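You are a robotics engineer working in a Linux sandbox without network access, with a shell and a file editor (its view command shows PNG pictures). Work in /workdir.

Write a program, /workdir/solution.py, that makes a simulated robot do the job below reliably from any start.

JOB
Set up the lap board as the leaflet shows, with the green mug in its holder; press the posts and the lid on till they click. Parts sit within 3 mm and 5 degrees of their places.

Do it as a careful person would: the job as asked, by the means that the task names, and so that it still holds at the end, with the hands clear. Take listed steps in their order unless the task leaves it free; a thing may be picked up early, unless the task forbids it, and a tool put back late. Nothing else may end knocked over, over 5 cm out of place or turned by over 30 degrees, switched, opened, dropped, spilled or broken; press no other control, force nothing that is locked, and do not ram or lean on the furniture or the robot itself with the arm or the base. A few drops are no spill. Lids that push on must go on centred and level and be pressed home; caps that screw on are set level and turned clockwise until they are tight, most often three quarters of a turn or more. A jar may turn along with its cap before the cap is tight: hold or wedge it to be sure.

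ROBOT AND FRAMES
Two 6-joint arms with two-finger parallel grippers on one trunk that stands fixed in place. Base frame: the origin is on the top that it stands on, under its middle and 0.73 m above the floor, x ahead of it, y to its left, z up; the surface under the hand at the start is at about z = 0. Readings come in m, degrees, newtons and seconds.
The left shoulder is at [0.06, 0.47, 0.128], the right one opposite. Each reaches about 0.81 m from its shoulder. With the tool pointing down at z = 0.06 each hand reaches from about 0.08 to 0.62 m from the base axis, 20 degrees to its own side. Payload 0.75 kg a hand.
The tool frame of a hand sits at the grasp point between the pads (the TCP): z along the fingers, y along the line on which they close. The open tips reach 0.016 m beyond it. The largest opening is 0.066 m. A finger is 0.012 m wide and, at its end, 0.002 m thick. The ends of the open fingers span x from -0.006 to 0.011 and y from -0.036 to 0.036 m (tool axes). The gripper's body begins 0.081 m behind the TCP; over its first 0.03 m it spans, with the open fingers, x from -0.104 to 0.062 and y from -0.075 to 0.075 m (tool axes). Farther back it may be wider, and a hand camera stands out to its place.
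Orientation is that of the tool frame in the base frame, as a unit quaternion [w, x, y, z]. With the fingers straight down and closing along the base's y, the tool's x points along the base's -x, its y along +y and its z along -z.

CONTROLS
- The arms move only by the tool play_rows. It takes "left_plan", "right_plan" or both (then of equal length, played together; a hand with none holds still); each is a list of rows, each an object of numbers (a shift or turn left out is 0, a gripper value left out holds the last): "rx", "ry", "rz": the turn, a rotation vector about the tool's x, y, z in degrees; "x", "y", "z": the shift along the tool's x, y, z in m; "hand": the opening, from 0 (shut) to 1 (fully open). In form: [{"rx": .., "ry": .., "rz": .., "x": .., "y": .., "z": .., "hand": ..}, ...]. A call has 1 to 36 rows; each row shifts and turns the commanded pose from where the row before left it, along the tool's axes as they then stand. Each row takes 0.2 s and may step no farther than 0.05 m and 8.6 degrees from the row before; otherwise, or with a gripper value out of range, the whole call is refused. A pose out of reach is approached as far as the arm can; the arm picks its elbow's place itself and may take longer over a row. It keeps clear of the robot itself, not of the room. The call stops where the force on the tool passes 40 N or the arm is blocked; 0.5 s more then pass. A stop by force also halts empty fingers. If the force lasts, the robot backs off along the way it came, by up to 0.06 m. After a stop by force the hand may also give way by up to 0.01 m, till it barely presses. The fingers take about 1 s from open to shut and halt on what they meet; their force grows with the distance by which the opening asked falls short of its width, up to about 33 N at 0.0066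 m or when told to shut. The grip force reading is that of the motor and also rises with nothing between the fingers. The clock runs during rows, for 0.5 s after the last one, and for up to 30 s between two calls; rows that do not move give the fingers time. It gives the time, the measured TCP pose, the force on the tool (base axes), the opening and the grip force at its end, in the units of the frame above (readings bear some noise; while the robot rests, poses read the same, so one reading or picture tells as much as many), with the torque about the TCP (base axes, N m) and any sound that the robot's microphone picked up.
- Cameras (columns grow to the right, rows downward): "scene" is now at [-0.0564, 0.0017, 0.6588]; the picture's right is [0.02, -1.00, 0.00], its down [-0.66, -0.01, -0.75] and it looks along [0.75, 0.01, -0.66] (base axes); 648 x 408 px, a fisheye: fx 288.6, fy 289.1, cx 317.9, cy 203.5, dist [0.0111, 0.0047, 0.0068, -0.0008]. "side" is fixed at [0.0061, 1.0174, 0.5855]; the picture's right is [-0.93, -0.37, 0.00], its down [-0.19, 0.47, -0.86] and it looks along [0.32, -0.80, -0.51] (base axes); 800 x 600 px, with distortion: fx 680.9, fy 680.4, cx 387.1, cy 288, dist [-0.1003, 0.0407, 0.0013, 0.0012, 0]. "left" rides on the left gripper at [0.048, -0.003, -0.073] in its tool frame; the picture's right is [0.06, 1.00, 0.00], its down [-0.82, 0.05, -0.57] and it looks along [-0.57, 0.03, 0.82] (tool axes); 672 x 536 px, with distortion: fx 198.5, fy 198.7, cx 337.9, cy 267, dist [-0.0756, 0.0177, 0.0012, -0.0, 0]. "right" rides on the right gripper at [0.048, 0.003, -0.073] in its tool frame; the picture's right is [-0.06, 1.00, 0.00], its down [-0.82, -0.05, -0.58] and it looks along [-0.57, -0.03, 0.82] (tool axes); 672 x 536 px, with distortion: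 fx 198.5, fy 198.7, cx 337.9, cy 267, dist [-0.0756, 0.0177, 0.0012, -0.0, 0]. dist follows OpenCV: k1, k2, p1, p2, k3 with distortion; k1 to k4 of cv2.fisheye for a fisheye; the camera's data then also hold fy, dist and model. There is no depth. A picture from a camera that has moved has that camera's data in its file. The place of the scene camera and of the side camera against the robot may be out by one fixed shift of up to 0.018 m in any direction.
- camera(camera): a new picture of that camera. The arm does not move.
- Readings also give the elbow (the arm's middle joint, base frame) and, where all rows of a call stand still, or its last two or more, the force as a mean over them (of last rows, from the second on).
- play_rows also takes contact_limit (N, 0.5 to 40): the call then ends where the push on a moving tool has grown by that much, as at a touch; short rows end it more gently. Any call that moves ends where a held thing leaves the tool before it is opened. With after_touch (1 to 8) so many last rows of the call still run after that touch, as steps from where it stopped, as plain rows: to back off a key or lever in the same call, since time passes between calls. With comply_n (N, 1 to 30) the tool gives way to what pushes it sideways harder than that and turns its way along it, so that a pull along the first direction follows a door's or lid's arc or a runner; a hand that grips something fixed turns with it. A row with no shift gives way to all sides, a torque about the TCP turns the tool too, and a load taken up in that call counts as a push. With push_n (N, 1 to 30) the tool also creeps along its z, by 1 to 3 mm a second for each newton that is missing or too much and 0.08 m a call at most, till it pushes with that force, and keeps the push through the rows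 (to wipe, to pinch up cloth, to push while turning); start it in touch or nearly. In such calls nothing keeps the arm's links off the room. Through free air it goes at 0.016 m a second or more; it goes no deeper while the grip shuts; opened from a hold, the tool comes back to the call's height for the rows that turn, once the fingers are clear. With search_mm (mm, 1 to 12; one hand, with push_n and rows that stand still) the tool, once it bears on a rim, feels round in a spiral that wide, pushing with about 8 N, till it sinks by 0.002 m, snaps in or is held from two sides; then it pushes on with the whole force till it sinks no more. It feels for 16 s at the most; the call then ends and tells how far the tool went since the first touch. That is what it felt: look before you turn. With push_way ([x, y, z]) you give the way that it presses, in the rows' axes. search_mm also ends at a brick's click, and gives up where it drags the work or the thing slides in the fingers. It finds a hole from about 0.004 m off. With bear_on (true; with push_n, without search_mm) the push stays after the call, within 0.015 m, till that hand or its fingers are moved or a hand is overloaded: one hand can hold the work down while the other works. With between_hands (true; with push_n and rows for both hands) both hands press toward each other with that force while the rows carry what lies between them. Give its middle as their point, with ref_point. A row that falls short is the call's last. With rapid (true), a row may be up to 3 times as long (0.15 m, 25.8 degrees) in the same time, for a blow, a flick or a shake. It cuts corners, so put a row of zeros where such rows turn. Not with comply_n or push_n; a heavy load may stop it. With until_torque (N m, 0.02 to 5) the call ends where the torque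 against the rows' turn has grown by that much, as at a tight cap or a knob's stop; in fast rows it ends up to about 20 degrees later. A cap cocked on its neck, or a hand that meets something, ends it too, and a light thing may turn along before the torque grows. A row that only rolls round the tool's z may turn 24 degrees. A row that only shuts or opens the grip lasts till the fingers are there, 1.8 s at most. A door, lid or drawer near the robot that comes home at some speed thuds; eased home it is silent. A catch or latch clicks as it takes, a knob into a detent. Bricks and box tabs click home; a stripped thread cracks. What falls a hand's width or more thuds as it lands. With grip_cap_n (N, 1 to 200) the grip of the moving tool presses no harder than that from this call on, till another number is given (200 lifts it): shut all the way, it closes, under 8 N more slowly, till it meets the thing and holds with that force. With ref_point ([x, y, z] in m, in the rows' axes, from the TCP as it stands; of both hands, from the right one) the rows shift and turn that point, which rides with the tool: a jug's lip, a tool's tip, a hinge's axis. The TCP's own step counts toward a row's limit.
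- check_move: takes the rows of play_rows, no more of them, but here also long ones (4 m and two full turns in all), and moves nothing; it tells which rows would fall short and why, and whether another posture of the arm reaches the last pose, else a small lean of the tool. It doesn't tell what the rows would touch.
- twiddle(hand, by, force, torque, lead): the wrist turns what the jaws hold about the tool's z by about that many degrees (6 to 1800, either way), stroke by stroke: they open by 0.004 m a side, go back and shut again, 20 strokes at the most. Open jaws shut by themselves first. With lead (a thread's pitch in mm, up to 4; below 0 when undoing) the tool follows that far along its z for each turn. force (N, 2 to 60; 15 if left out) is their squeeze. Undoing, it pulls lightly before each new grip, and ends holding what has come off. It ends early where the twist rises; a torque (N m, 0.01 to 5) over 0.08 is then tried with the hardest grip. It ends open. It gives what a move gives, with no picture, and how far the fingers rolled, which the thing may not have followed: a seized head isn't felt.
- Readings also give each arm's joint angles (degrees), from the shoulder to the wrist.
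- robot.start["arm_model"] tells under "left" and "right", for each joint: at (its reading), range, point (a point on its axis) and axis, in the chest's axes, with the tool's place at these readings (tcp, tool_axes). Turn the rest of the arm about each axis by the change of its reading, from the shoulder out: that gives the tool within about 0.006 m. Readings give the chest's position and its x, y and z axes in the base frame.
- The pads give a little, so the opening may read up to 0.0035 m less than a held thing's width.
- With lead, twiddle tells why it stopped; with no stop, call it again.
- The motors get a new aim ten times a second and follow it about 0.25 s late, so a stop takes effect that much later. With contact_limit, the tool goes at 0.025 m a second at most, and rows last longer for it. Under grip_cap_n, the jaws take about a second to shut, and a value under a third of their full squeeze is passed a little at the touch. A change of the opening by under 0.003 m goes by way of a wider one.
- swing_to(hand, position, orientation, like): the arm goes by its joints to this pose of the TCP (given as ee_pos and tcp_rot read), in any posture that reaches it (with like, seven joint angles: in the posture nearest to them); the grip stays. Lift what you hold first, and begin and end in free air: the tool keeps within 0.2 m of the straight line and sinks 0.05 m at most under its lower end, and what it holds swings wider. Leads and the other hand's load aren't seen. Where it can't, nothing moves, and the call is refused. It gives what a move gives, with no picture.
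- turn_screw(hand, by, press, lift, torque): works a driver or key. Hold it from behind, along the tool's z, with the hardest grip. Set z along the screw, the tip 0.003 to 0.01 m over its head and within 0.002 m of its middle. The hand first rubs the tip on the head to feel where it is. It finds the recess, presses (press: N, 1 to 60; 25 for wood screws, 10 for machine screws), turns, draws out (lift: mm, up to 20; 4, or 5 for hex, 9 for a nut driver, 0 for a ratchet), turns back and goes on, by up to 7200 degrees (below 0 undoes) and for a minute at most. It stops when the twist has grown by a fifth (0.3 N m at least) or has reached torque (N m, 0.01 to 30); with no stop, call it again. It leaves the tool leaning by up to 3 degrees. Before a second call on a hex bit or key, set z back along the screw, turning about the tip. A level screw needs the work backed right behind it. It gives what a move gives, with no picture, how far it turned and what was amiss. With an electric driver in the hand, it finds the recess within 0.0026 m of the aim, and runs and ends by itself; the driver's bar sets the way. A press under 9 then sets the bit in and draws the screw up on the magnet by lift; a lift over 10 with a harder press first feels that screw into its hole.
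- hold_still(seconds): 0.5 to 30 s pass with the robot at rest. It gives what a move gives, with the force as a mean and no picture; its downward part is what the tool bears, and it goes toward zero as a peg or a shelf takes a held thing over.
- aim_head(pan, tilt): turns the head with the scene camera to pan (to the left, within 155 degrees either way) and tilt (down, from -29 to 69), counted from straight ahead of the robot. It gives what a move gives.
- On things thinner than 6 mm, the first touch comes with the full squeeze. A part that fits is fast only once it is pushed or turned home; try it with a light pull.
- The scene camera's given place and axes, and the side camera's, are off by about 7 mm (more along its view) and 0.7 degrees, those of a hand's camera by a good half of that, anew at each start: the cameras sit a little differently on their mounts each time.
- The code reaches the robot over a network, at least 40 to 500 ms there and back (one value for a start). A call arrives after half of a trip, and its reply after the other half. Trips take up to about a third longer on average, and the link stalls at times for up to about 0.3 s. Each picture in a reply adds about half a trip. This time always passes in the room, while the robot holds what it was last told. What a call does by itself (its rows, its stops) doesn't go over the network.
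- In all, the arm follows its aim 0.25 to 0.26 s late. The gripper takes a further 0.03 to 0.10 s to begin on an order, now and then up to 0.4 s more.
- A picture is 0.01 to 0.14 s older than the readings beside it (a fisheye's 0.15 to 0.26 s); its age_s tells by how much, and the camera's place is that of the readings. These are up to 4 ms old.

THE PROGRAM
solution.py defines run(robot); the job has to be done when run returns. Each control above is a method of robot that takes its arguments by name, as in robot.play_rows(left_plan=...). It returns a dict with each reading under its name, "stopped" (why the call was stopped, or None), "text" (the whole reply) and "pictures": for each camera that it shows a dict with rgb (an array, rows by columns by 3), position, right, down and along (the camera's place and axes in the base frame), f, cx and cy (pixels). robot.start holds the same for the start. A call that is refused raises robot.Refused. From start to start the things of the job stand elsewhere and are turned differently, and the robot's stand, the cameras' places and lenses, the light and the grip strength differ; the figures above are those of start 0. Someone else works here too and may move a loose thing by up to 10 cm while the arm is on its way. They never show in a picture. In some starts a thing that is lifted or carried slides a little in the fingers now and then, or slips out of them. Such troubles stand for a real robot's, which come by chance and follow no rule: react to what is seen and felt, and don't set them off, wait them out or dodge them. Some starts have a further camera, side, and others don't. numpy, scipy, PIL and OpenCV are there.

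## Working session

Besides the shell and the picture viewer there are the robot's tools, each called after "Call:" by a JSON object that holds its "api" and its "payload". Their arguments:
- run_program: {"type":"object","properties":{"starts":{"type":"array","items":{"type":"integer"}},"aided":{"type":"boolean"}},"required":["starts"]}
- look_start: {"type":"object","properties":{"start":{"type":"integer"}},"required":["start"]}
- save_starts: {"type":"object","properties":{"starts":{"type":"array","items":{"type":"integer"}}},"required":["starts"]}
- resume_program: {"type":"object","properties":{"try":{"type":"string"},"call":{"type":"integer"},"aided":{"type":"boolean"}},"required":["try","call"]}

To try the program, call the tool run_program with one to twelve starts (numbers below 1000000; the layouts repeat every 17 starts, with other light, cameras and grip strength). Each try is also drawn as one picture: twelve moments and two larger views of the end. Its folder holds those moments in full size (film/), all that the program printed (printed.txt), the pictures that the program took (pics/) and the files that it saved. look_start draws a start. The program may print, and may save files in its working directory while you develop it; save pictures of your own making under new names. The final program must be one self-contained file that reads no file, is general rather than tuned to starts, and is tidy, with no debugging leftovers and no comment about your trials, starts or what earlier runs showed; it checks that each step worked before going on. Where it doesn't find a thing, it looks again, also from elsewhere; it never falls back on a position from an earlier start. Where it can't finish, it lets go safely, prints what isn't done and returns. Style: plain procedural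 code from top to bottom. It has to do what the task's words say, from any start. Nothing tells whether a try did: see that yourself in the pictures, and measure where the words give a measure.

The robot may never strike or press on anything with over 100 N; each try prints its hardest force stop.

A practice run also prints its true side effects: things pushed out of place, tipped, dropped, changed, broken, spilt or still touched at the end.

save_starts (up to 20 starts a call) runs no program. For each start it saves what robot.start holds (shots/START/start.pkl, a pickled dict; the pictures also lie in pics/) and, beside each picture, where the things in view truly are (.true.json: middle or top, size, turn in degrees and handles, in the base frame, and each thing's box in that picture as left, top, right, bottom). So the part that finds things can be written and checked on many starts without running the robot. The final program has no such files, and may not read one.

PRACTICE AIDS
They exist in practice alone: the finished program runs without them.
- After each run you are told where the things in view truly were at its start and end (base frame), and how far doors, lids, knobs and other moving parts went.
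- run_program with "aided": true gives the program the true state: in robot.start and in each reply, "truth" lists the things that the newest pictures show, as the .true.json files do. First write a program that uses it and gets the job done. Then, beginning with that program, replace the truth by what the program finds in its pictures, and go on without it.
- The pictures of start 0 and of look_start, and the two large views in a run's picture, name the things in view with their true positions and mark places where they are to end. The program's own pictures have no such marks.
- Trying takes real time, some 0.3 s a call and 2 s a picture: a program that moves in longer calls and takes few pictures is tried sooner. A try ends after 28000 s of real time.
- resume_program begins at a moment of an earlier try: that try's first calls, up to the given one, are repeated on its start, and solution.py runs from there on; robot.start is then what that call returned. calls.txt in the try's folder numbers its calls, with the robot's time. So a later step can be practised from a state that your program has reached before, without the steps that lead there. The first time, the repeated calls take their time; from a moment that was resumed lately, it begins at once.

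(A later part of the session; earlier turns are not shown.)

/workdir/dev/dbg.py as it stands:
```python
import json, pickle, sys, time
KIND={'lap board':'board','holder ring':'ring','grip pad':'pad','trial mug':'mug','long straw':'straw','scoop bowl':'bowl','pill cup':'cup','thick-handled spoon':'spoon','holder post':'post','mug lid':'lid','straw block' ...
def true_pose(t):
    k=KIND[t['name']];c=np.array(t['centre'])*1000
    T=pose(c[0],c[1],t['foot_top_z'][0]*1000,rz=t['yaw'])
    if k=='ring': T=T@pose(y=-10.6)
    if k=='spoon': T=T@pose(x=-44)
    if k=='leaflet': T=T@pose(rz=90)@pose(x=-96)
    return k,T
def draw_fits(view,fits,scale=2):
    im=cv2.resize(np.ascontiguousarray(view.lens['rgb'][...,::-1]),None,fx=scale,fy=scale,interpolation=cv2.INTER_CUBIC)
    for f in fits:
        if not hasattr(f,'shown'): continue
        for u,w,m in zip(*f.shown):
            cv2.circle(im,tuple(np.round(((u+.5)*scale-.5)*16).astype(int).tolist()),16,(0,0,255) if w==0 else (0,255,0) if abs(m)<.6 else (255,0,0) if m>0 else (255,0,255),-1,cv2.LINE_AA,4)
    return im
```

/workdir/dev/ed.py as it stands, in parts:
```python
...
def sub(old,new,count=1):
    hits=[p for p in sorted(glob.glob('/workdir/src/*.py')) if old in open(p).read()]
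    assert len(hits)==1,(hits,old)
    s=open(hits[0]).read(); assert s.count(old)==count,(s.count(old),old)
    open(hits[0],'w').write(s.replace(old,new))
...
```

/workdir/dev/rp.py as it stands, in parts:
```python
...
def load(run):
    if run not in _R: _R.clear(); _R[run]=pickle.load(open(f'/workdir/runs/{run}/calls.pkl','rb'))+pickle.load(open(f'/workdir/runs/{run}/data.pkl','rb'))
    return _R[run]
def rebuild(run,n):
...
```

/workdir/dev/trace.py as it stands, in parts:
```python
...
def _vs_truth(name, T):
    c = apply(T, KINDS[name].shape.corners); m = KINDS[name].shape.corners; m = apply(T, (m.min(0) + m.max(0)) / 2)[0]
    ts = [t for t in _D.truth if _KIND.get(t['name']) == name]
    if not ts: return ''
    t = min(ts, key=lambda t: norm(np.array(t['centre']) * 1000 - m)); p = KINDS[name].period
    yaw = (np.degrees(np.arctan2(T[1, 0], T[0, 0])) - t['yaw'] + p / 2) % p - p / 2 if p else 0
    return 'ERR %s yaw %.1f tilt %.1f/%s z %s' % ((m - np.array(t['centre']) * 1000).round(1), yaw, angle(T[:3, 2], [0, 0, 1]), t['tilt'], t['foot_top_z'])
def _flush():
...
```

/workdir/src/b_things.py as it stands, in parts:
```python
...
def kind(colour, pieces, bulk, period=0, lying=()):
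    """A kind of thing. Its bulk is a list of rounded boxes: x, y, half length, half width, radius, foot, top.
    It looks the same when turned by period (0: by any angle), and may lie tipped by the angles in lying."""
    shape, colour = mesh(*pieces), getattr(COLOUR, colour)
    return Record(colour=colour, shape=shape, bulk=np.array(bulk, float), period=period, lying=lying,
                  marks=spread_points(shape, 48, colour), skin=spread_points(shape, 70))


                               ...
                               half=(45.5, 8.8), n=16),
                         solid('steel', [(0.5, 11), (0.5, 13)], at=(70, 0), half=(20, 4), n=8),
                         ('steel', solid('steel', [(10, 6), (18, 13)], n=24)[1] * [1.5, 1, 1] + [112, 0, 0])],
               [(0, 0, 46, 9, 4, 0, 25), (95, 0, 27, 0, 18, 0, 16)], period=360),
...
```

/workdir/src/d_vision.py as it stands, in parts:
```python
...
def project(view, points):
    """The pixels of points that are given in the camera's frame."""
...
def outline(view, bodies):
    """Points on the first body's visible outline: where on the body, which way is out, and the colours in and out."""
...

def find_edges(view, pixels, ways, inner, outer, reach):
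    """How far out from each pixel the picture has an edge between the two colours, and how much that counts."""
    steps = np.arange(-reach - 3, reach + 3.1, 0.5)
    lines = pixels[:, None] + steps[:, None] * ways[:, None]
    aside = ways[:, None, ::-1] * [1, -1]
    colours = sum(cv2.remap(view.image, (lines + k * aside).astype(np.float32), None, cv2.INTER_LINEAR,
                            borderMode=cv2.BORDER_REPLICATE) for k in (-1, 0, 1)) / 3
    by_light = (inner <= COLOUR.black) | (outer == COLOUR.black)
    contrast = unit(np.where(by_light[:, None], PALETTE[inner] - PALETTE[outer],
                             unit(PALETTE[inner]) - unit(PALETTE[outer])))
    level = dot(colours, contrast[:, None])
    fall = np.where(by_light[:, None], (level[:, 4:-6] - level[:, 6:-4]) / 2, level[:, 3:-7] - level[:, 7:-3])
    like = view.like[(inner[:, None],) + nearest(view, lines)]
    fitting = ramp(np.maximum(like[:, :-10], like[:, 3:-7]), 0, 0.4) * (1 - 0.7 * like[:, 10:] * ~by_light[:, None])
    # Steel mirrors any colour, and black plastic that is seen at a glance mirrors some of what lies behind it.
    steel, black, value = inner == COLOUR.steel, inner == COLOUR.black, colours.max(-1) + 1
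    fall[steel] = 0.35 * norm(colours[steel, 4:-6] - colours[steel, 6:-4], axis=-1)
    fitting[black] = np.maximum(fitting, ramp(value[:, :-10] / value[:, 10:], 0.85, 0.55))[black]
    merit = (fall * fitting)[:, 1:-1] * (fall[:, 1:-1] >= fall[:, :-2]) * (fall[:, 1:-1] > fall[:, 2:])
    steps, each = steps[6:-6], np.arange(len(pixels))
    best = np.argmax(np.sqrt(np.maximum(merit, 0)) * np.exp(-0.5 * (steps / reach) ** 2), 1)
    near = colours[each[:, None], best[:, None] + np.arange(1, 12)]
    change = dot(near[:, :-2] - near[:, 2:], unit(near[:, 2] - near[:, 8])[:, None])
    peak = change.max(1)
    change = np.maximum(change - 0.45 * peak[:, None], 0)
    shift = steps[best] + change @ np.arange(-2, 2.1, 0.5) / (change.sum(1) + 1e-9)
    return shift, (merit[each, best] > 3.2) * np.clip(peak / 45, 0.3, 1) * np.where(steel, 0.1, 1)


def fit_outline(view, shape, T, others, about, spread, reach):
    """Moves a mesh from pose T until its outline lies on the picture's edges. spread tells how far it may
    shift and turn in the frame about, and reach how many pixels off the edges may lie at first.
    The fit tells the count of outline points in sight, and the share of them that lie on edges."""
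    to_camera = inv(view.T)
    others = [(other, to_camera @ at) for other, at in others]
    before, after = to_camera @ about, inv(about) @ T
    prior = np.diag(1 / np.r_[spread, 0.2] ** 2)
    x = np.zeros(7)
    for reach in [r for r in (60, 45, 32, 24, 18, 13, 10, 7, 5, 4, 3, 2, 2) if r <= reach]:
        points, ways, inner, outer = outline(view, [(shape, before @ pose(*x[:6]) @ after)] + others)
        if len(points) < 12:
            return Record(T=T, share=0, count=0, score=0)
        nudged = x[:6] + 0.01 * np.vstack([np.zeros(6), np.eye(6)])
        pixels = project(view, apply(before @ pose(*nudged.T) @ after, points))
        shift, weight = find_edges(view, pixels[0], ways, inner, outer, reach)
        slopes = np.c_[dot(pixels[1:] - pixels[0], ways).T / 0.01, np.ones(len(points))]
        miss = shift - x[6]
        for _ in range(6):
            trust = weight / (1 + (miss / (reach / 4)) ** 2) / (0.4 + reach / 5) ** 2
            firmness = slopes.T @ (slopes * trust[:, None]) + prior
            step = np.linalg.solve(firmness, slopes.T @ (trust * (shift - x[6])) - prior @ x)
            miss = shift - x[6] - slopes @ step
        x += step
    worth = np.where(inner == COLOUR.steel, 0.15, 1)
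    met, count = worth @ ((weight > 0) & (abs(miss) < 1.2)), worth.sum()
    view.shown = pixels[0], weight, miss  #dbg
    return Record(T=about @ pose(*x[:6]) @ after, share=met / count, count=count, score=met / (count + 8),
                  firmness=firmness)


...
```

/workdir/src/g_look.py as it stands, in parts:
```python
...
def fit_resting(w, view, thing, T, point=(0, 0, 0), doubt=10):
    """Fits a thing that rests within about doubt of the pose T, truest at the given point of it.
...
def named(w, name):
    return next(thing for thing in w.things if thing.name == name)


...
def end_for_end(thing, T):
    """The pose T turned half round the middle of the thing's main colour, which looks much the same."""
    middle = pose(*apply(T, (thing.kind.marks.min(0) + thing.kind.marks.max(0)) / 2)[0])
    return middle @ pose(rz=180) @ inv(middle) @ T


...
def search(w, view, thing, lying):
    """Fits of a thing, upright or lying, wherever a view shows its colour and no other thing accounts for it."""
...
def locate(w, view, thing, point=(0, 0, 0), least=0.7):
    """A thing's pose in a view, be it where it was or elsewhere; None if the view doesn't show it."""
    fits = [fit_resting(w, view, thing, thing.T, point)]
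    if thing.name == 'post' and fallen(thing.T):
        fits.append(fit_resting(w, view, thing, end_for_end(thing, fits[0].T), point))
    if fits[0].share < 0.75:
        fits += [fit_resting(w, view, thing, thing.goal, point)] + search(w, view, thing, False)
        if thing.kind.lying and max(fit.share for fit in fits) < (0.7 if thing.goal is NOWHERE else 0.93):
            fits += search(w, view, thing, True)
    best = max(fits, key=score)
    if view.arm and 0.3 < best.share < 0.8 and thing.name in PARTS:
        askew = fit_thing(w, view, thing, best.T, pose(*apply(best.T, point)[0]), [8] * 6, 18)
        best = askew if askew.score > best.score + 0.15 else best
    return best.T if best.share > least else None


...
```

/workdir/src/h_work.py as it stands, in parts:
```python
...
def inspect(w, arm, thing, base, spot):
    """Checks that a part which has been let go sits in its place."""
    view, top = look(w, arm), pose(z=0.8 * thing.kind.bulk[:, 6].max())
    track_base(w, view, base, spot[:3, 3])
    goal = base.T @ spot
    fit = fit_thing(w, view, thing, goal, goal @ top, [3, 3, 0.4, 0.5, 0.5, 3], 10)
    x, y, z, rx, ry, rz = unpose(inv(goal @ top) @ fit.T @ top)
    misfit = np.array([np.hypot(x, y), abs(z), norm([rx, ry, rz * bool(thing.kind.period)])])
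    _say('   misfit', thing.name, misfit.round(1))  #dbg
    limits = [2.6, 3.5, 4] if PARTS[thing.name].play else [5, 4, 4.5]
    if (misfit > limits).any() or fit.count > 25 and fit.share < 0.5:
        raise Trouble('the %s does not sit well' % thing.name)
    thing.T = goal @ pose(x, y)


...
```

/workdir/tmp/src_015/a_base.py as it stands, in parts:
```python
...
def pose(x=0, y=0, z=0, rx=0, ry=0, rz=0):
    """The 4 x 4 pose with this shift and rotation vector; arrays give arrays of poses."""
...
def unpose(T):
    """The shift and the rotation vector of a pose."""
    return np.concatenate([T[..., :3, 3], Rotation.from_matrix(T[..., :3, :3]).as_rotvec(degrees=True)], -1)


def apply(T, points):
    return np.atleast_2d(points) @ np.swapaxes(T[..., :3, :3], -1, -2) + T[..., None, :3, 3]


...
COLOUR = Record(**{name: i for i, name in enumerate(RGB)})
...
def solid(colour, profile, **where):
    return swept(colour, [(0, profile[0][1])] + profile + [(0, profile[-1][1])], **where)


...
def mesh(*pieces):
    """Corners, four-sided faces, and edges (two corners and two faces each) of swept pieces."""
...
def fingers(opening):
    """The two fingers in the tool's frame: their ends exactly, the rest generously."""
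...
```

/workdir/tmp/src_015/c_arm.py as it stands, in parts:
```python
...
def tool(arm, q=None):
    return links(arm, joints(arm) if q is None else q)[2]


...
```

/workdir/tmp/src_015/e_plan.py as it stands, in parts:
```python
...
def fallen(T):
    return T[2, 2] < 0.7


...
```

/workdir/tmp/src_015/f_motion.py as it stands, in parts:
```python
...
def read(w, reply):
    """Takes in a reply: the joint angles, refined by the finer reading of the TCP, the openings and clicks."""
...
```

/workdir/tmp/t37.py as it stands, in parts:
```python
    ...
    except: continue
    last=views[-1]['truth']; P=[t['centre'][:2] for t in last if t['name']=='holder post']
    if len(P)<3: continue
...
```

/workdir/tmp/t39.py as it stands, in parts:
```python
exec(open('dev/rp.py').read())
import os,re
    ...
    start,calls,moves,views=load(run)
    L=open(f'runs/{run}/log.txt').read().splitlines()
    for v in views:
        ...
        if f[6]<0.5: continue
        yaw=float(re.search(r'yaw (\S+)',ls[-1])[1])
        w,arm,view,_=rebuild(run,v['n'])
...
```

View /workdir/tmp/a.png

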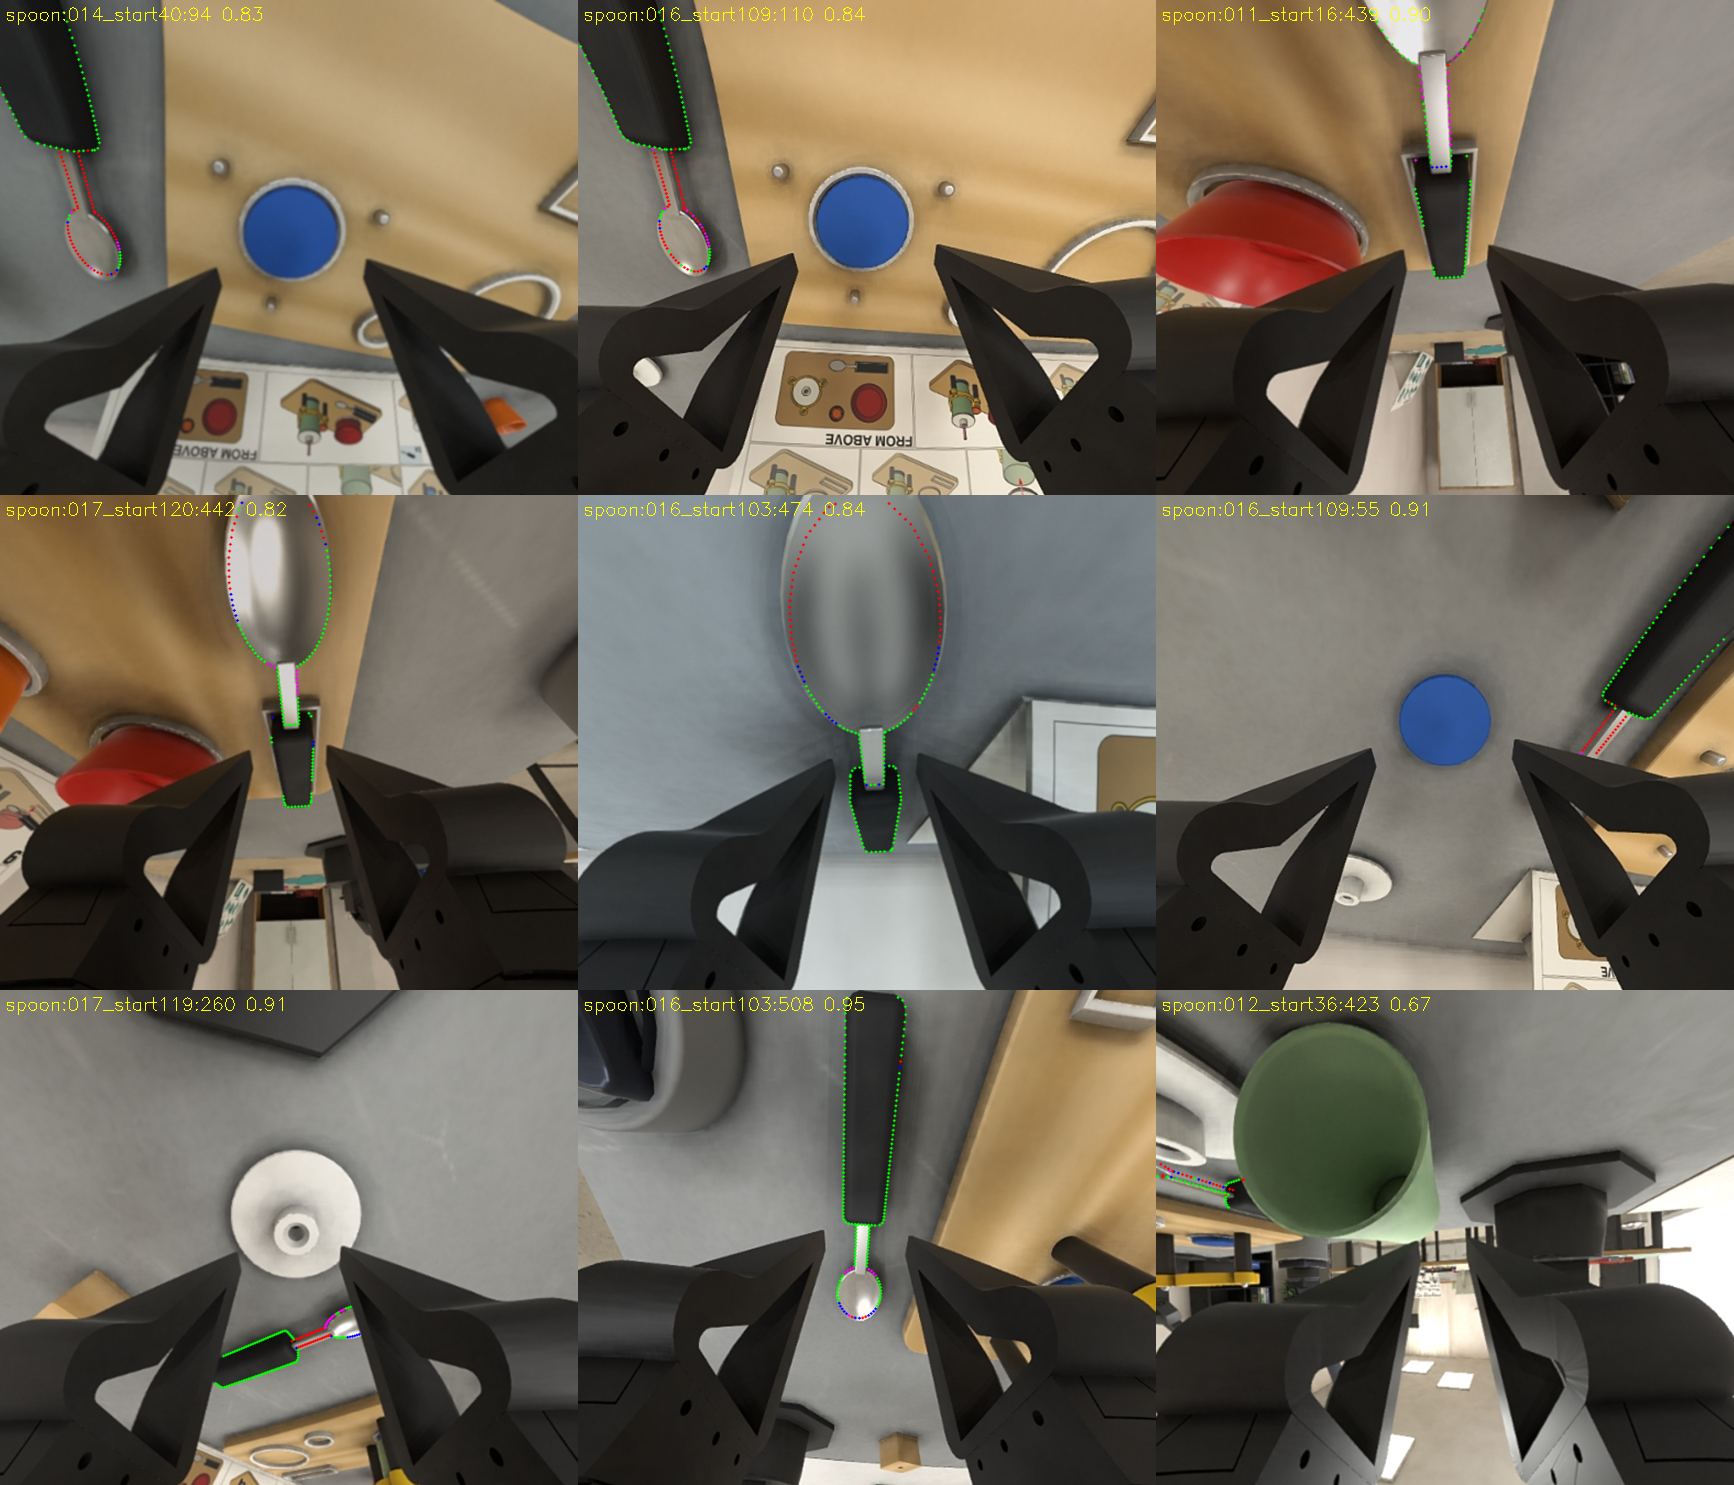

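```bash
cd /workdir && export OMP_NUM_THREADS=1 OPENBLAS_NUM_THREADS=1 && cat > tmp/t40.py <<'E'
# collect profiles across steel outline for true and reversed heading
exec(open('dev/rp.py').read())
import os,re
out=[]
def prof(w,view,th,T):
    others=[(o.kind.shape,o.T) for o in w.things if o is not th]
    if view.arm: others.append((fingers(view.arm.opening),tool(view.arm)))
    C=inv(view.T)
    points,ways,inner,outer=outline(view,[(s,C@t) for s,t in [(th.kind.shape,T)]+others])
    k=inner==COLOUR.steel
    if not k.any(): return np.zeros((0,25,3)),outer[k]
    px=project(view,apply(C@T,points[k])); ways=ways[k]
    steps=np.arange(-6,6.1,.5); lines=px[:,None]+steps[:,None]*ways[:,None]; aside=ways[:,None,::-1]*[1,-1]
    return sum(cv2.remap(view.image,(lines+j*aside).astype(np.float32),None,cv2.INTER_LINEAR,borderMode=cv2.BORDER_REPLICATE) for j in(-1,0,1))/3,outer[k]
for run in sorted(os.listdir('runs')):
    if not any(run.startswith(p) for p in sys.argv[1:]) or not os.path.exists(f'runs/{run}/data.pkl'): continue
    start,calls,moves,views=load(run)
    L=open(f'runs/{run}/log.txt').read().splitlines()
    for v in views:
        fs=[f for f in v.get('fits',[]) if f[0]=='spoon']
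        if not fs: continue
        ls=[l for l in L if l.startswith('[%d '%v['n']) and ' spoon ' in l and 'yaw' in l]
        if not ls: continue
        f=max(fs,key=lambda f:f[6])
        if f[6]<0.5: continue
        yaw=float(re.search(r'yaw (\S+)',ls[-1])[1])
        w,arm,view,_=rebuild(run,v['n'])
        th=named(w,'spoon')
        if not arm and 120<v['n']<380: continue
        T=f[5]
        if abs(yaw)>90: T=end_for_end(th,T)
        prev=[l for l in L[:L.index(ls[0])] if re.search(r'\] (APPROACH|INSPECT|SURVEY|PLACE)',l)][-1].split('] ')[1]
        out.append((run,v['n'],v['arm'],bool(arm and arm.held),prev,prof(w,view,th,T),prof(w,view,th,end_for_end(th,T))))
pickle.dump(out,open('tmp/steel.pkl','wb')); print(len(out))
E
time python tmp/t40.py 017 016 014 013 012 011
cat > tmp/t41.py <<'E'
import pickle,numpy as np
out=pickle.load(open('tmp/steel.pkl','rb'))
def strength(c,r=5):
    d=np.linalg.norm(c[:,4:]-c[:,:-4],axis=-1)  # 21, centre 10
    return d[:,10-r:11+r].max(1) if len(c) else np.zeros(0)
for nm,sel in(('scene',lambda o:not o[2]),('hand',lambda o:o[2])):
    for i in(5,6):
        s=np.concatenate([strength(o[i][0]) for o in out if sel(o)]); print(nm,i,len(s),np.percentile(s,[5,10,25,50,75,90,95]).round(1))
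ramp=lambda v,a,b:np.clip((v-a)/(b-a),0,1)
for lo,hi in((6,20),(8,24),(10,30),(10,20)):
  for nm,sel in(('scene',lambda o:not o[2]),('approach',lambda o:'APPROACH' in o[4] and 'spoon' in o[4] and not o[3]),('held',lambda o:o[3]),('inspect',lambda o:'INSPECT' in o[4]),('other',lambda o:'APPROACH' in o[4] and 'spoon' not in o[4])):
    r=sorted([(round(float((ramp(strength(o[5][0]),lo,hi)-.5).sum()-(ramp(strength(o[6][0]),lo,hi)-.5).sum()),1),o[0][:3]+o[0][9:],o[1]) for o in out if sel(o)])
    print(lo,hi,nm,len(r),r[:5],r[len(r)//2][0])
E
python tmp/t41.py
```

```text
538
scene 5 10179 [ 28.5  35.5  48.1  65.2  90.3 117.5 137.4]
scene 6 9013 [ 1.7  2.   2.7  3.8  6.2 12.3 22.1]
hand 5 19553 [ 12.   20.4  39.7  74.7 121.  175.2 211.5]
hand 6 11426 [ 1.5  1.8  2.4  3.4  5.2 10.9 22.4]
6 20 scene 227 [(7.0, '01235', 421), (12.0, '01235', 435), (12.5, '01235', 467), (13.4, '01235', 453), (13.9, '01235', 407)] 42.0
6 20 approach 66 [(10.7, '017103', 422), (17.4, '016103', 474), (25.9, '016103', 513), (27.0, '01435', 497), (33.5, '017121', 476)] 51.0
6 20 held 143 [(18.3, '017121', 494), (19.2, '016111', 436), (19.3, '017119', 427), (20.3, '016103', 522), (21.9, '017121', 459)] 45.5
6 20 inspect 29 [(9.2, '017119', 481), (26.7, '017112', 439), (31.6, '017121', 514), (32.1, '016103', 544), (36.2, '01129', 490)] 50.1
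6 20 other 73 [(-3.2, '016109', 110), (-0.2, '01440', 426), (2.2, '017112', 259), (2.2, '017121', 286), (4.8, '016109', 55)] 31.0
8 24 scene 227 [(5.3, '01235', 421), (12.0, '01235', 435), (12.1, '01235', 453), (12.4, '01235', 467), (12.6, '01235', 407)] 43.1
8 24 approach 66 [(8.9, '017103', 422), (17.9, '016103', 474), (25.1, '016103', 513), (25.6, '01435', 497), (32.7, '017121', 476)] 51.1
8 24 held 143 [(17.2, '017119', 427), (18.5, '016103', 522), (19.1, '016111', 436), (19.4, '017121', 494), (24.0, '017121', 459)] 44.9
8 24 inspect 29 [(6.9, '017119', 481), (28.1, '017112', 439), (30.4, '016103', 544), (31.8, '017121', 514), (34.9, '01129', 490)] 49.8
8 24 other 73 [(-9.4, '016109', 110), (0.0, '01440', 426), (0.3, '017121', 286), (1.9, '01440', 94), (2.4, '016109', 55)] 32.7
10 30 scene 227 [(2.9, '01235', 421), (10.6, '01235', 453), (11.3, '01235', 407), (12.0, '01235', 435), (12.1, '01235', 467)] 43.8
10 30 approach 66 [(6.9, '017103', 422), (19.6, '016103', 474), (24.0, '016103', 513), (24.2, '01435', 497), (30.3, '017121', 476)] 50.0
10 30 held 143 [(15.5, '016103', 522), (15.6, '017119', 427), (17.5, '016111', 436), (20.8, '017121', 494), (24.6, '016103', 525)] 43.4
10 30 inspect 29 [(5.1, '017119', 481), (28.6, '016103', 544), (29.6, '017112', 439), (30.7, '017121', 514), (32.9, '01129', 490)] 48.1
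10 30 other 73 [(-14.0, '016109', 110), (-2.4, '01440', 94), (-0.9, '017121', 286), (-0.7, '01341', 55), (0.2, '01440', 426)] 32.3
10 20 scene 227 [(6.2, '01235', 421), (12.0, '01235', 435), (12.5, '01235', 407), (12.5, '01235', 467), (12.7, '01235', 453)] 43.2
10 20 approach 66 [(9.6, '017103', 422), (16.2, '016103', 474), (25.4, '016103', 513), (26.7, '01435', 497), (33.3, '017121', 476)] 51.5
10 20 held 143 [(17.1, '017119', 427), (18.9, '016111', 436), (19.1, '016103', 522), (19.1, '017121', 494), (23.7, '017121', 459)] 45.9
10 20 inspect 29 [(6.7, '017119', 481), (28.0, '017112', 439), (30.5, '016103', 544), (32.0, '017121', 514), (35.8, '01129', 490)] 50.0
10 20 other 73 [(-9.3, '016109', 110), (-0.1, '01440', 426), (0.3, '017121', 286), (1.4, '01440', 94), (2.4, '016109', 55)] 32.7
real	0m45.404s
user	0m44.451s
sys	0m0.902s
```

```bash
cd /workdir && export OMP_NUM_THREADS=1 OPENBLAS_NUM_THREADS=1 && cp -r src tmp/src_017 && cat dev/ed.py && cat > tmp/t42.py <<'E'
# fit the spoon's steel model
exec(open('dev/rp.py').read())
out=pickle.load(open('tmp/steel.pkl','rb'))
sel=[o for o in out if o[2] and o[0]!='017_start119' and len(o[5][0])>35][::4]
data=[]
for o in sel:
    w,arm,view,v=rebuild(o[0],o[1]); th=named(w,'spoon')
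    T=max([f for f in v['fits'] if f[0]=='spoon'],key=lambda f:f[6])[5]
    view.like=None; view.lens=dict(view.lens,rgb=None)
    data.append((view,inv(view.T)@T,[(fingers(arm.opening),inv(view.T)@tool(arm))]))
print(len(data))
def model(p):
    zs,ws,r,z,e,cx,r0,z0=p
    return mesh(solid('black', [(0.1, 0), (2.8, 1.2), (4, 4), (4, 20), (2.8, 22.8), (0.1, 24)],half=(45.5, 8.8), n=16),
                         solid('steel', [(0.5, zs-2), (0.5, zs)], at=(70, 0), half=(20, ws), n=8),
                         ('steel', solid('steel', [(r0, z0), (r, z)], n=24)[1] * [e, 1, 1] + [cx, 0, 0]))
def merit(p):
    sh=model(p); tot=[]
    for view,T,oth in data:
        pts,ways,inner,outer=outline(view,[(sh,T)]+oth); k=inner==COLOUR.steel
        px=project(view,apply(T,pts[k])); ways=ways[k]
        steps=np.arange(-6,6.1,.5); lines=px[:,None]+steps[:,None]*ways[:,None]
        c=cv2.remap(view.image,lines.astype(np.float32),None,cv2.INTER_LINEAR,borderMode=cv2.BORDER_REPLICATE)
        d=norm(c[:,4:]-c[:,:-4],axis=-1); tot.append((d[:,10]/(d.max(1)+5)).mean())
    return np.mean(tot)
p=np.array([13,4,18,13,1.5,112,10,6.]); st=np.array([1,.5,.7,1,.05,1,1,1]); m=merit(p); print(m)
for it in range(7):
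    for i in range(8):
        for s in(1,-1):
            q=p.copy(); q[i]+=s*st[i]; mm=merit(q)
            if mm>m: p,m=q,mm; break
    if it==3: st/=2
    print(p,m,flush=True)
E
time python tmp/t42.py
```

```text
import glob
def sub(old,new,count=1):
    hits=[p for p in sorted(glob.glob('/workdir/src/*.py')) if old in open(p).read()]
    assert len(hits)==1,(hits,old)
    s=open(hits[0]).read(); assert s.count(old)==count,(s.count(old),old)
    open(hits[0],'w').write(s.replace(old,new))
def func(name,new):
    import re
    for p in sorted(glob.glob('/workdir/src/*.py')):
        s=open(p).read(); m=re.search(r'^def %s\(.*?(?=^\S|\Z)'%name+'',s,re.S|re.M) if 0 else re.search(r'^def %s\(.*\n(?:(?:[ \t].*)?\n)*'%name,s,re.M)
        if m:
            open(p,'w').write(s[:m.start()]+(new.strip('\n')+('\n\n\n' if name!='run' else '\n') if new else '')+s[m.end():]); return
    raise KeyError(name)
63
0.5211328
[ 14.     4.    18.    13.     1.45 112.    10.     6.  ] 0.53643364
[ 15.    4.   18.   14.    1.4 112.    9.    7. ] 0.5778015
[ 15.    4.   18.   15.    1.4 112.    9.    7. ] 0.59020776
[ 15.    4.   18.   15.    1.4 112.    9.    7. ] 0.59020776
[ 15.5    3.75  18.    14.5    1.4  112.     9.5    7.  ] 0.62501353
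[ 16.     3.75  18.    14.5    1.4  112.     9.     7.  ] 0.6262316
[ 16.     3.75  18.    14.5    1.4  112.     9.     7.  ] 0.6262316
real	0m19.856s
user	0m17.957s
sys	0m1.161s
```

```bash
cd /workdir && export OMP_NUM_THREADS=1 OPENBLAS_NUM_THREADS=1 && cat > tmp/e.py <<'E'
import sys; sys.path.insert(0,'dev')
from ed import *
sub("""solid('steel', [(0.5, 11), (0.5, 13)], at=(70, 0), half=(20, 4), n=8),
                         ('steel', solid('steel', [(10, 6), (18, 13)], n=24)[1] * [1.5, 1, 1] + [112, 0, 0])],""",
"""solid('steel', [(0.5, 13.5), (0.5, 15.5)], at=(70, 0), half=(20, 3.8), n=8),
                         ('steel', solid('steel', [(9, 7), (18, 14.5)], n=24)[1] * [1.4, 1, 1] + [112, 0, 0])],""")
sub('''def find_edges(view, pixels, ways, inner, outer, reach):
    """How far out from each pixel the picture has an edge between the two colours, and how much that counts."""
    steps = np.arange(-reach - 3, reach + 3.1, 0.5)
    lines = pixels[:, None] + steps[:, None] * ways[:, None]
    aside = ways[:, None, ::-1] * [1, -1]
    colours = sum(cv2.remap(view.image, (lines + k * aside).astype(np.float32), None, cv2.INTER_LINEAR,
                            borderMode=cv2.BORDER_REPLICATE) for k in (-1, 0, 1)) / 3
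''','''def cut_across(view, pixels, ways, steps):
    """The lines that go by some steps along a way from each pixel, and the picture's colours on them."""
    lines = pixels[:, None] + steps[:, None] * ways[:, None]
    aside = ways[:, None, ::-1] * [1, -1]
    return lines, sum(cv2.remap(view.image, (lines + k * aside).astype(np.float32), None, cv2.INTER_LINEAR,
                                borderMode=cv2.BORDER_REPLICATE) for k in (-1, 0, 1)) / 3


def find_edges(view, pixels, ways, inner, outer, reach):
    """How far out from each pixel the picture has an edge between the two colours, and how much that counts."""
    steps = np.arange(-reach - 3, reach + 3.1, 0.5)
    lines, colours = cut_across(view, pixels, ways, steps)
''')
sub('''    The fit tells the count of outline points in sight, and the share of them that lie on edges."""''',
'''    The fit tells the count of outline points in sight, the share of them that lie on edges, and by its glint
    how clearly the steel shows; that is below 0 if the picture is blank where the steel should be."""''')
sub("return Record(T=T, share=0, count=0, score=0)","return Record(T=T, share=0, count=0, score=0, glint=0)")
sub('''    view.shown = pixels[0], weight, miss  #dbg
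    return Record(T=about @ pose(*x[:6]) @ after, share=met / count, count=count, score=met / (count + 8),
                  firmness=firmness)''','''    colours = cut_across(view, pixels[0], ways, np.arange(-3.5, 3.6, 0.5))[1]
    glints = ramp(norm(colours[:, 4:] - colours[:, :-4], axis=-1).max(1), 6, 20) - 0.5
    view.shown = pixels[0], weight, miss  #dbg
    return Record(T=about @ pose(*x[:6]) @ after, share=met / count, count=count, score=met / (count + 8),
                  glint=glints[inner == COLOUR.steel].sum(), firmness=firmness)''')
E
python tmp/e.py; cat > tmp/t43.py <<'E'
# lying posts: glint and score, true vs reversed
exec(open('dev/rp.py').read())
import os,re
for run in sorted(os.listdir('runs')):
    if not any(run.startswith(p) for p in sys.argv[1:]) or not os.path.exists(f'runs/{run}/data.pkl'): continue
    start,calls,moves,views=load(run)
    for v in views:
        ts=[t for t in v['truth'] if t['name']=='holder post' and t['tilt']>60 and t['foot_top_z'][0]<0.03]
        if not ts: continue
        w,arm,view,_=rebuild(run,v['n'])
        if arm and arm.held: continue
        nxt=views[min(views.index(v)+1,len(views)-1)] if 0 else next((u for u in views if u['n']>v['n']),v)
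        for th,(nm,T) in zip(w.things,nxt['things']):
            if nm=='post' and fallen(T) and norm(apply(T,[0,0,40])[0]-np.array(ts[0]['centre'])*1000)<35:
                c=np.array(ts[0]['centre'])*1000
                Ts=sorted([T,end_for_end(th,T)],key=lambda T:norm(apply(T,[0,0,40])[0]-c))
                fs=[fit_resting(w,view,th,T,th.kind.marks.mean(0)) for T in Ts]
                print(run,v['n'],v['arm'],*['score %.2f share %.2f n %d glint %.1f |'%(f.score,f.share,f.count,f.glint) for f in fs])
E
python tmp/t43.py 01
```

```text
011_start51 110 None score 0.81 share 0.99 n 36 glint 5.0 | score 0.77 share 0.95 n 33 glint -0.9 |
011_start51 114 left score 0.00 share 0.00 n 0 glint 0.0 | score 0.00 share 0.00 n 0 glint 0.0 |
011_start51 118 left score 0.00 share 0.00 n 0 glint 0.0 | score 0.00 share 0.00 n 0 glint 0.0 |
011_start51 145 None score 0.82 share 1.00 n 36 glint 5.0 | score 0.77 share 0.95 n 33 glint -1.2 |
011_start51 149 left score 0.83 share 0.98 n 43 glint 2.5 | score 0.80 share 0.94 n 43 glint 5.2 |
011_start51 154 left score 0.78 share 1.00 n 28 glint 0.5 | score 0.73 share 0.95 n 25 glint 6.2 |
011_start51 179 None score 0.82 share 1.00 n 36 glint 5.0 | score 0.77 share 0.95 n 33 glint -1.1 |
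011_start51 184 None score 0.81 share 0.99 n 36 glint 5.0 | score 0.77 share 0.95 n 33 glint -1.0 |
011_start51 189 None score 0.81 share 0.99 n 36 glint 5.0 | score 0.77 share 0.95 n 33 glint -1.4 |
011_start51 194 None score 0.81 share 0.99 n 36 glint 5.0 | score 0.77 share 0.95 n 33 glint -1.1 |
011_start51 199 None score 0.82 share 1.00 n 36 glint 5.0 | score 0.77 share 0.95 n 33 glint -1.0 |
011_start51 204 None score 0.82 share 1.00 n 36 glint 5.0 | score 0.77 share 0.95 n 33 glint -1.1 |
011_start51 209 None score 0.81 share 0.99 n 36 glint 5.0 | score 0.77 share 0.95 n 33 glint -1.2 |
011_start51 214 None score 0.81 share 0.99 n 36 glint 5.0 | score 0.77 share 0.95 n 33 glint -1.3 |
011_start51 219 None score 0.81 share 0.99 n 36 glint 5.0 | score 0.77 share 0.95 n 33 glint -0.9 |
013_start35 153 None score 0.83 share 1.00 n 39 glint 6.0 | score 0.80 share 0.96 n 40 glint -3.0 |
013_start35 157 left score 0.91 share 0.99 n 83 glint 5.0 | score 0.87 share 0.96 n 85 glint -7.1 |
013_start35 161 left score 0.92 share 0.99 n 99 glint 8.0 | score 0.88 share 0.95 n 100 glint -16.2 |
013_start35 215 None score 0.83 share 1.00 n 39 glint 6.0 | score 0.80 share 0.96 n 40 glint -2.3 |
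013_start35 219 left score 0.86 share 0.91 n 127 glint 14.5 | score 0.89 share 0.94 n 123 glint -14.7 |
013_start35 222 left score 0.90 share 0.96 n 122 glint 20.0 | score 0.89 share 0.95 n 127 glint -12.3 |
013_start35 225 left score 0.88 share 0.93 n 127 glint 14.0 | score 0.87 share 0.93 n 124 glint -14.7 |
013_start35 229 left score 0.79 share 0.83 n 159 glint 12.5 | score 0.75 share 0.79 n 140 glint -24.4 |
013_start35 249 None score 0.81 share 0.98 n 37 glint 3.2 | score 0.80 share 0.96 n 37 glint 0.2 |
013_start35 253 left score 0.94 share 1.00 n 126 glint 17.5 | score 0.90 share 0.96 n 126 glint -15.7 |
013_start35 258 left score 0.78 share 0.82 n 154 glint 19.5 | score 0.72 share 0.76 n 157 glint -17.4 |
013_start40 118 None score 0.85 share 0.99 n 46 glint 5.4 | score 0.81 share 0.96 n 45 glint -2.1 |
013_start40 122 left score 0.00 share 0.00 n 0 glint 0.0 | score 0.00 share 0.00 n 0 glint 0.0 |
013_start40 126 left score 0.00 share 0.00 n 0 glint 0.0 | score 0.00 share 0.00 n 0 glint 0.0 |
013_start40 149 None score 0.85 share 0.99 n 46 glint 5.2 | score 0.81 share 0.96 n 45 glint -1.8 |
013_start40 153 left score 0.00 share 0.00 n 0 glint 0.0 | score 0.00 share 0.00 n 0 glint 0.0 |
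013_start40 157 left score 0.00 share 0.00 n 0 glint 0.0 | score 0.00 share 0.00 n 0 glint 0.0 |
013_start40 183 None score 0.85 share 0.99 n 46 glint 5.4 | score 0.81 share 0.95 n 45 glint -1.7 |
013_start40 187 left score 0.92 share 0.98 n 123 glint 19.0 | score 0.90 share 0.96 n 122 glint -10.6 |
013_start40 192 left score 0.87 share 0.92 n 151 glint 23.0 | score 0.81 share 0.85 n 159 glint -13.7 |
013_start41 143 None score 0.83 share 0.99 n 41 glint 3.2 | score 0.80 share 0.96 n 40 glint -0.9 |
013_start41 147 left score 0.90 share 0.99 n 81 glint 0.0 | score 0.86 share 0.94 n 85 glint -10.7 |
013_start41 151 left score 0.90 share 1.00 n 76 glint 0.0 | score 0.86 share 0.95 n 80 glint -13.0 |
013_start41 166 None score 0.83 share 1.00 n 39 glint 5.5 | score 0.81 share 0.97 n 41 glint -1.9 |
013_start41 170 left score 0.90 share 0.98 n 94 glint 10.0 | score 0.88 share 0.95 n 91 glint -7.6 |
013_start41 174 left score 0.81 share 0.89 n 76 glint 0.0 | score 0.66 share 0.73 n 72 glint -8.3 |
013_start41 202 None score 0.83 share 1.00 n 39 glint 5.5 | score 0.81 share 0.97 n 41 glint -1.8 |
013_start41 207 None score 0.83 share 1.00 n 39 glint 5.5 | score 0.81 share 0.96 n 41 glint -1.7 |
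013_start41 212 None score 0.83 share 1.00 n 39 glint 5.5 | score 0.81 share 0.96 n 41 glint -1.7 |
013_start41 217 None score 0.83 share 1.00 n 39 glint 5.5 | score 0.81 share 0.96 n 41 glint -1.5 |
013_start41 222 None score 0.83 share 1.00 n 39 glint 5.5 | score 0.81 share 0.96 n 41 glint -1.5 |
013_start41 227 None score 0.83 share 1.00 n 39 glint 5.5 | score 0.81 share 0.96 n 41 glint -1.5 |
013_start41 232 None score 0.83 share 1.00 n 39 glint 5.5 | score 0.81 share 0.97 n 41 glint -1.7 |
013_start41 237 None score 0.83 share 1.00 n 39 glint 5.5 | score 0.81 share 0.97 n 41 glint -1.4 |
013_start41 242 None score 0.83 share 1.00 n 39 glint 5.5 | score 0.81 share 0.96 n 41 glint -1.7 |
013_start41 247 None score 0.83 share 1.00 n 39 glint 5.5 | score 0.81 share 0.97 n 41 glint -1.5 |
013_start41 252 None score 0.83 share 1.00 n 39 glint 5.5 | score 0.81 share 0.97 n 41 glint -1.4 |
013_start43 151 None score 0.78 share 0.99 n 30 glint 1.4 | score 0.74 share 0.95 n 28 glint 2.4 |
013_start43 155 left score 0.86 share 0.99 n 51 glint 1.2 | score 0.82 share 0.95 n 50 glint 0.5 |
013_start43 160 left score 0.79 share 1.00 n 31 glint 0.0 | score 0.72 share 0.94 n 26 glint 6.8 |
013_start43 184 None score 0.78 share 0.99 n 30 glint 1.4 | score 0.74 share 0.95 n 28 glint 2.6 |
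013_start43 188 left score 0.91 share 0.96 n 129 glint 18.5 | score 0.88 share 0.93 n 128 glint -14.0 |
013_start43 192 left score 0.91 share 0.95 n 153 glint 21.5 | score 0.84 share 0.88 n 158 glint -14.4 |
013_start51 110 None score 0.80 share 0.99 n 33 glint 5.5 | score 0.80 share 1.00 n 33 glint 1.0 |
013_start51 114 left score 0.32 share 0.38 n 42 glint 0.3 | score 0.37 share 0.44 n 41 glint 0.0 |
013_start51 118 left score 0.00 share 0.00 n 0 glint 0.0 | score 0.00 share 0.00 n 0 glint 0.0 |
013_start51 139 None score 0.80 share 0.99 n 33 glint 5.5 | score 0.80 share 1.00 n 32 glint 1.0 |
013_start51 143 left score 0.70 share 0.93 n 24 glint 3.0 | score 0.74 share 0.96 n 27 glint 0.0 |
013_start51 148 left score 0.00 share 0.00 n 0 glint 0.0 | score 0.00 share 0.00 n 0 glint 0.0 |
013_start51 164 None score 0.80 share 0.99 n 33 glint 5.5 | score 0.80 share 1.00 n 32 glint 0.5 |
013_start51 168 left score 0.00 share 0.00 n 0 glint 0.0 | score 0.00 share 0.00 n 0 glint 0.0 |
013_start51 172 left score 0.00 share 0.00 n 0 glint 0.0 | score 0.00 share 0.00 n 0 glint 0.0 |
013_start51 193 None score 0.80 share 0.99 n 33 glint 5.5 | score 0.80 share 1.00 n 33 glint 1.0 |
013_start51 197 left score 0.93 share 0.99 n 126 glint 13.4 | score 0.89 share 0.95 n 120 glint -16.1 |
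013_start51 200 left score 0.93 share 0.99 n 129 glint 15.0 | score 0.89 share 0.95 n 124 glint -17.6 |
013_start51 204 left score 0.94 share 0.99 n 159 glint 12.0 | score 0.82 share 0.87 n 141 glint -24.4 |
013_start51 225 None score 0.80 share 0.99 n 34 glint 3.5 | score 0.77 share 0.96 n 33 glint -2.4 |
013_start51 229 left score 0.87 share 0.93 n 124 glint 24.5 | score 0.81 share 0.86 n 126 glint 0.7 |
013_start51 234 left score 0.65 share 0.70 n 118 glint 38.0 | score 0.57 share 0.61 n 133 glint 0.0 |
014_start35 140 None score 0.81 share 0.97 n 38 glint 6.0 | score 0.80 share 0.97 n 39 glint -3.7 |
014_start35 144 left score 0.91 share 0.98 n 92 glint 10.0 | score 0.88 share 0.96 n 89 glint -4.8 |
014_start35 148 left score 0.92 share 0.99 n 118 glint 10.0 | score 0.89 share 0.95 n 116 glint -13.8 |
014_start35 180 None score 0.81 share 0.97 n 38 glint 6.0 | score 0.80 share 0.97 n 39 glint -4.2 |
014_start35 184 left score 0.91 share 0.97 n 125 glint 19.0 | score 0.88 share 0.94 n 125 glint -13.6 |
014_start35 188 left score 0.88 share 0.93 n 152 glint 22.5 | score 0.85 share 0.90 n 159 glint -14.7 |
014_start40 215 None score 0.76 share 0.98 n 27 glint 0.8 | score 0.77 share 0.99 n 27 glint 2.9 |
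014_start40 219 left score 0.91 share 0.97 n 123 glint 18.5 | score 0.89 share 0.95 n 122 glint -13.2 |
014_start40 224 left score 0.91 share 0.95 n 151 glint 23.0 | score 0.84 share 0.88 n 159 glint -14.2 |
014_start45 180 None score 0.83 share 1.00 n 39 glint 6.0 | score 0.81 share 0.96 n 41 glint -4.1 |
014_start45 184 left score 0.93 share 0.98 n 133 glint 17.0 | score 0.88 share 0.94 n 133 glint -16.9 |
014_start45 188 left score 0.93 share 0.97 n 156 glint 16.1 | score 0.83 share 0.87 n 155 glint -18.4 |
```

```bash
cd /workdir && export OMP_NUM_THREADS=1 OPENBLAS_NUM_THREADS=1 && cat > tmp/e.py <<'E'
import sys; sys.path.insert(0,'dev')
from ed import *
sub('''    if thing.name == 'post' and fallen(thing.T):
        fits.append(fit_resting(w, view, thing, end_for_end(thing, fits[0].T), point))
''','')
sub('''    best = max(fits, key=score)
    if view.arm and 0.3''','''    best = max(fits, key=score)
    if thing.name == 'spoon' or thing.name == 'post' and fallen(best.T):
        turned = fit_resting(w, view, thing, end_for_end(thing, best.T), point)
        best = turned if turned.glint > best.glint and turned.share > least else best
    if view.arm and 0.3''')
sub("if (misfit > limits).any() or fit.count > 25 and fit.share < 0.5:","if (misfit > limits).any() or fit.count > 25 and fit.share < 0.5 or fit.glint < -4:")
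E
python tmp/e.py; cat > tmp/t44.py <<'E'
exec(open('dev/rp.py').read())
out=pickle.load(open('tmp/steel.pkl','rb'))
R=[];I=[]
for o in out:
    if o[3] or 'APPROACH' in o[4] and 'spoon' not in o[4] or not o[2] and o[1]>60 and o[1]%3: continue
    w,arm,view,v=rebuild(o[0],o[1]); th=named(w,'spoon')
    T=max([f for f in v['fits'] if f[0]=='spoon'],key=lambda f:f[6])[5]
    if o[0]=='017_start119' and o[1]>=412: T=end_for_end(th,T)
    fs=[fit_resting(w,view,th,TT,th.kind.marks.mean(0)) for TT in (T,end_for_end(th,T))]
    (I if 'INSPECT' in o[4] else R).append((round(fs[0].glint-fs[1].glint,1),o[0],o[1],o[2],[(round(f.share,2),round(f.glint,1)) for f in fs]))
for r in sorted(R)[:10]: print(*r)
print()
for r in sorted(I,key=lambda r:r[4][0][1])[:6]+sorted(I)[:2]: print(*r)
w,arm,view,v=rebuild('017_start119',412); print(unpose(locate(w,view,named(w,'spoon'),least=.6)))
w,arm,view,v=rebuild('017_start119',415); print(unpose(locate(w,view,named(w,'spoon'),least=.6)))
E
python tmp/t44.py | sed 's/np.float[0-9]*//g'
```

```text
12.0 012_start35 435 None [((0.91), (14.0)), ((0.88), (2.0))]
12.2 017_start103 422 right [((0.88), (22.6)), ((0.88), (10.4))]
14.3 012_start35 453 None [((0.88), (16.3)), ((0.86), (2.0))]
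14.9 016_start103 474 right [((0.88), (21.8)), ((0.89), (6.9))]
16.5 012_start35 393 None [((0.92), (17.5)), ((0.94), (1.0))]
18.0 013_start35 90 None [((0.91), (19.0)), ((0.91), (1.0))]
18.5 017_start120 413 right [((0.88), (24.8)), ((0.89), (6.3))]
19.0 013_start35 459 None [((0.96), (19.0)), ((1.0), (0.0))]
19.5 013_start35 444 None [((0.96), (19.5)), ((0.97), (0.0))]
19.5 013_start35 474 None [((0.96), (19.5)), ((0.97), (0.0))]

32.4 017_start121 514 left [((0.94), (19.5)), ((0.9), (-12.9))]
40.2 011_start39 483 right [((0.82), (21.7)), ((0.84), (-18.5))]
43.7 016_start111 461 right [((0.89), (23.8)), ((0.9), (-19.9))]
49.3 011_start21 476 right [((0.91), (24.1)), ((0.59), (-25.2))]
46.9 017_start119 481 left [((0.98), (25.2)), ((0.57), (-21.7))]
54.8 016_start109 508 right [((0.97), (26.5)), ((0.85), (-28.3))]
26.1 017_start112 439 right [((0.91), (32.0)), ((0.69), (5.9))]
32.4 017_start121 514 left [((0.94), (19.5)), ((0.9), (-12.9))]
[ 245.09 -139.68    0.      0.      0.    175.94]
[ 244.62 -139.72    0.      0.      0.    175.95]
```

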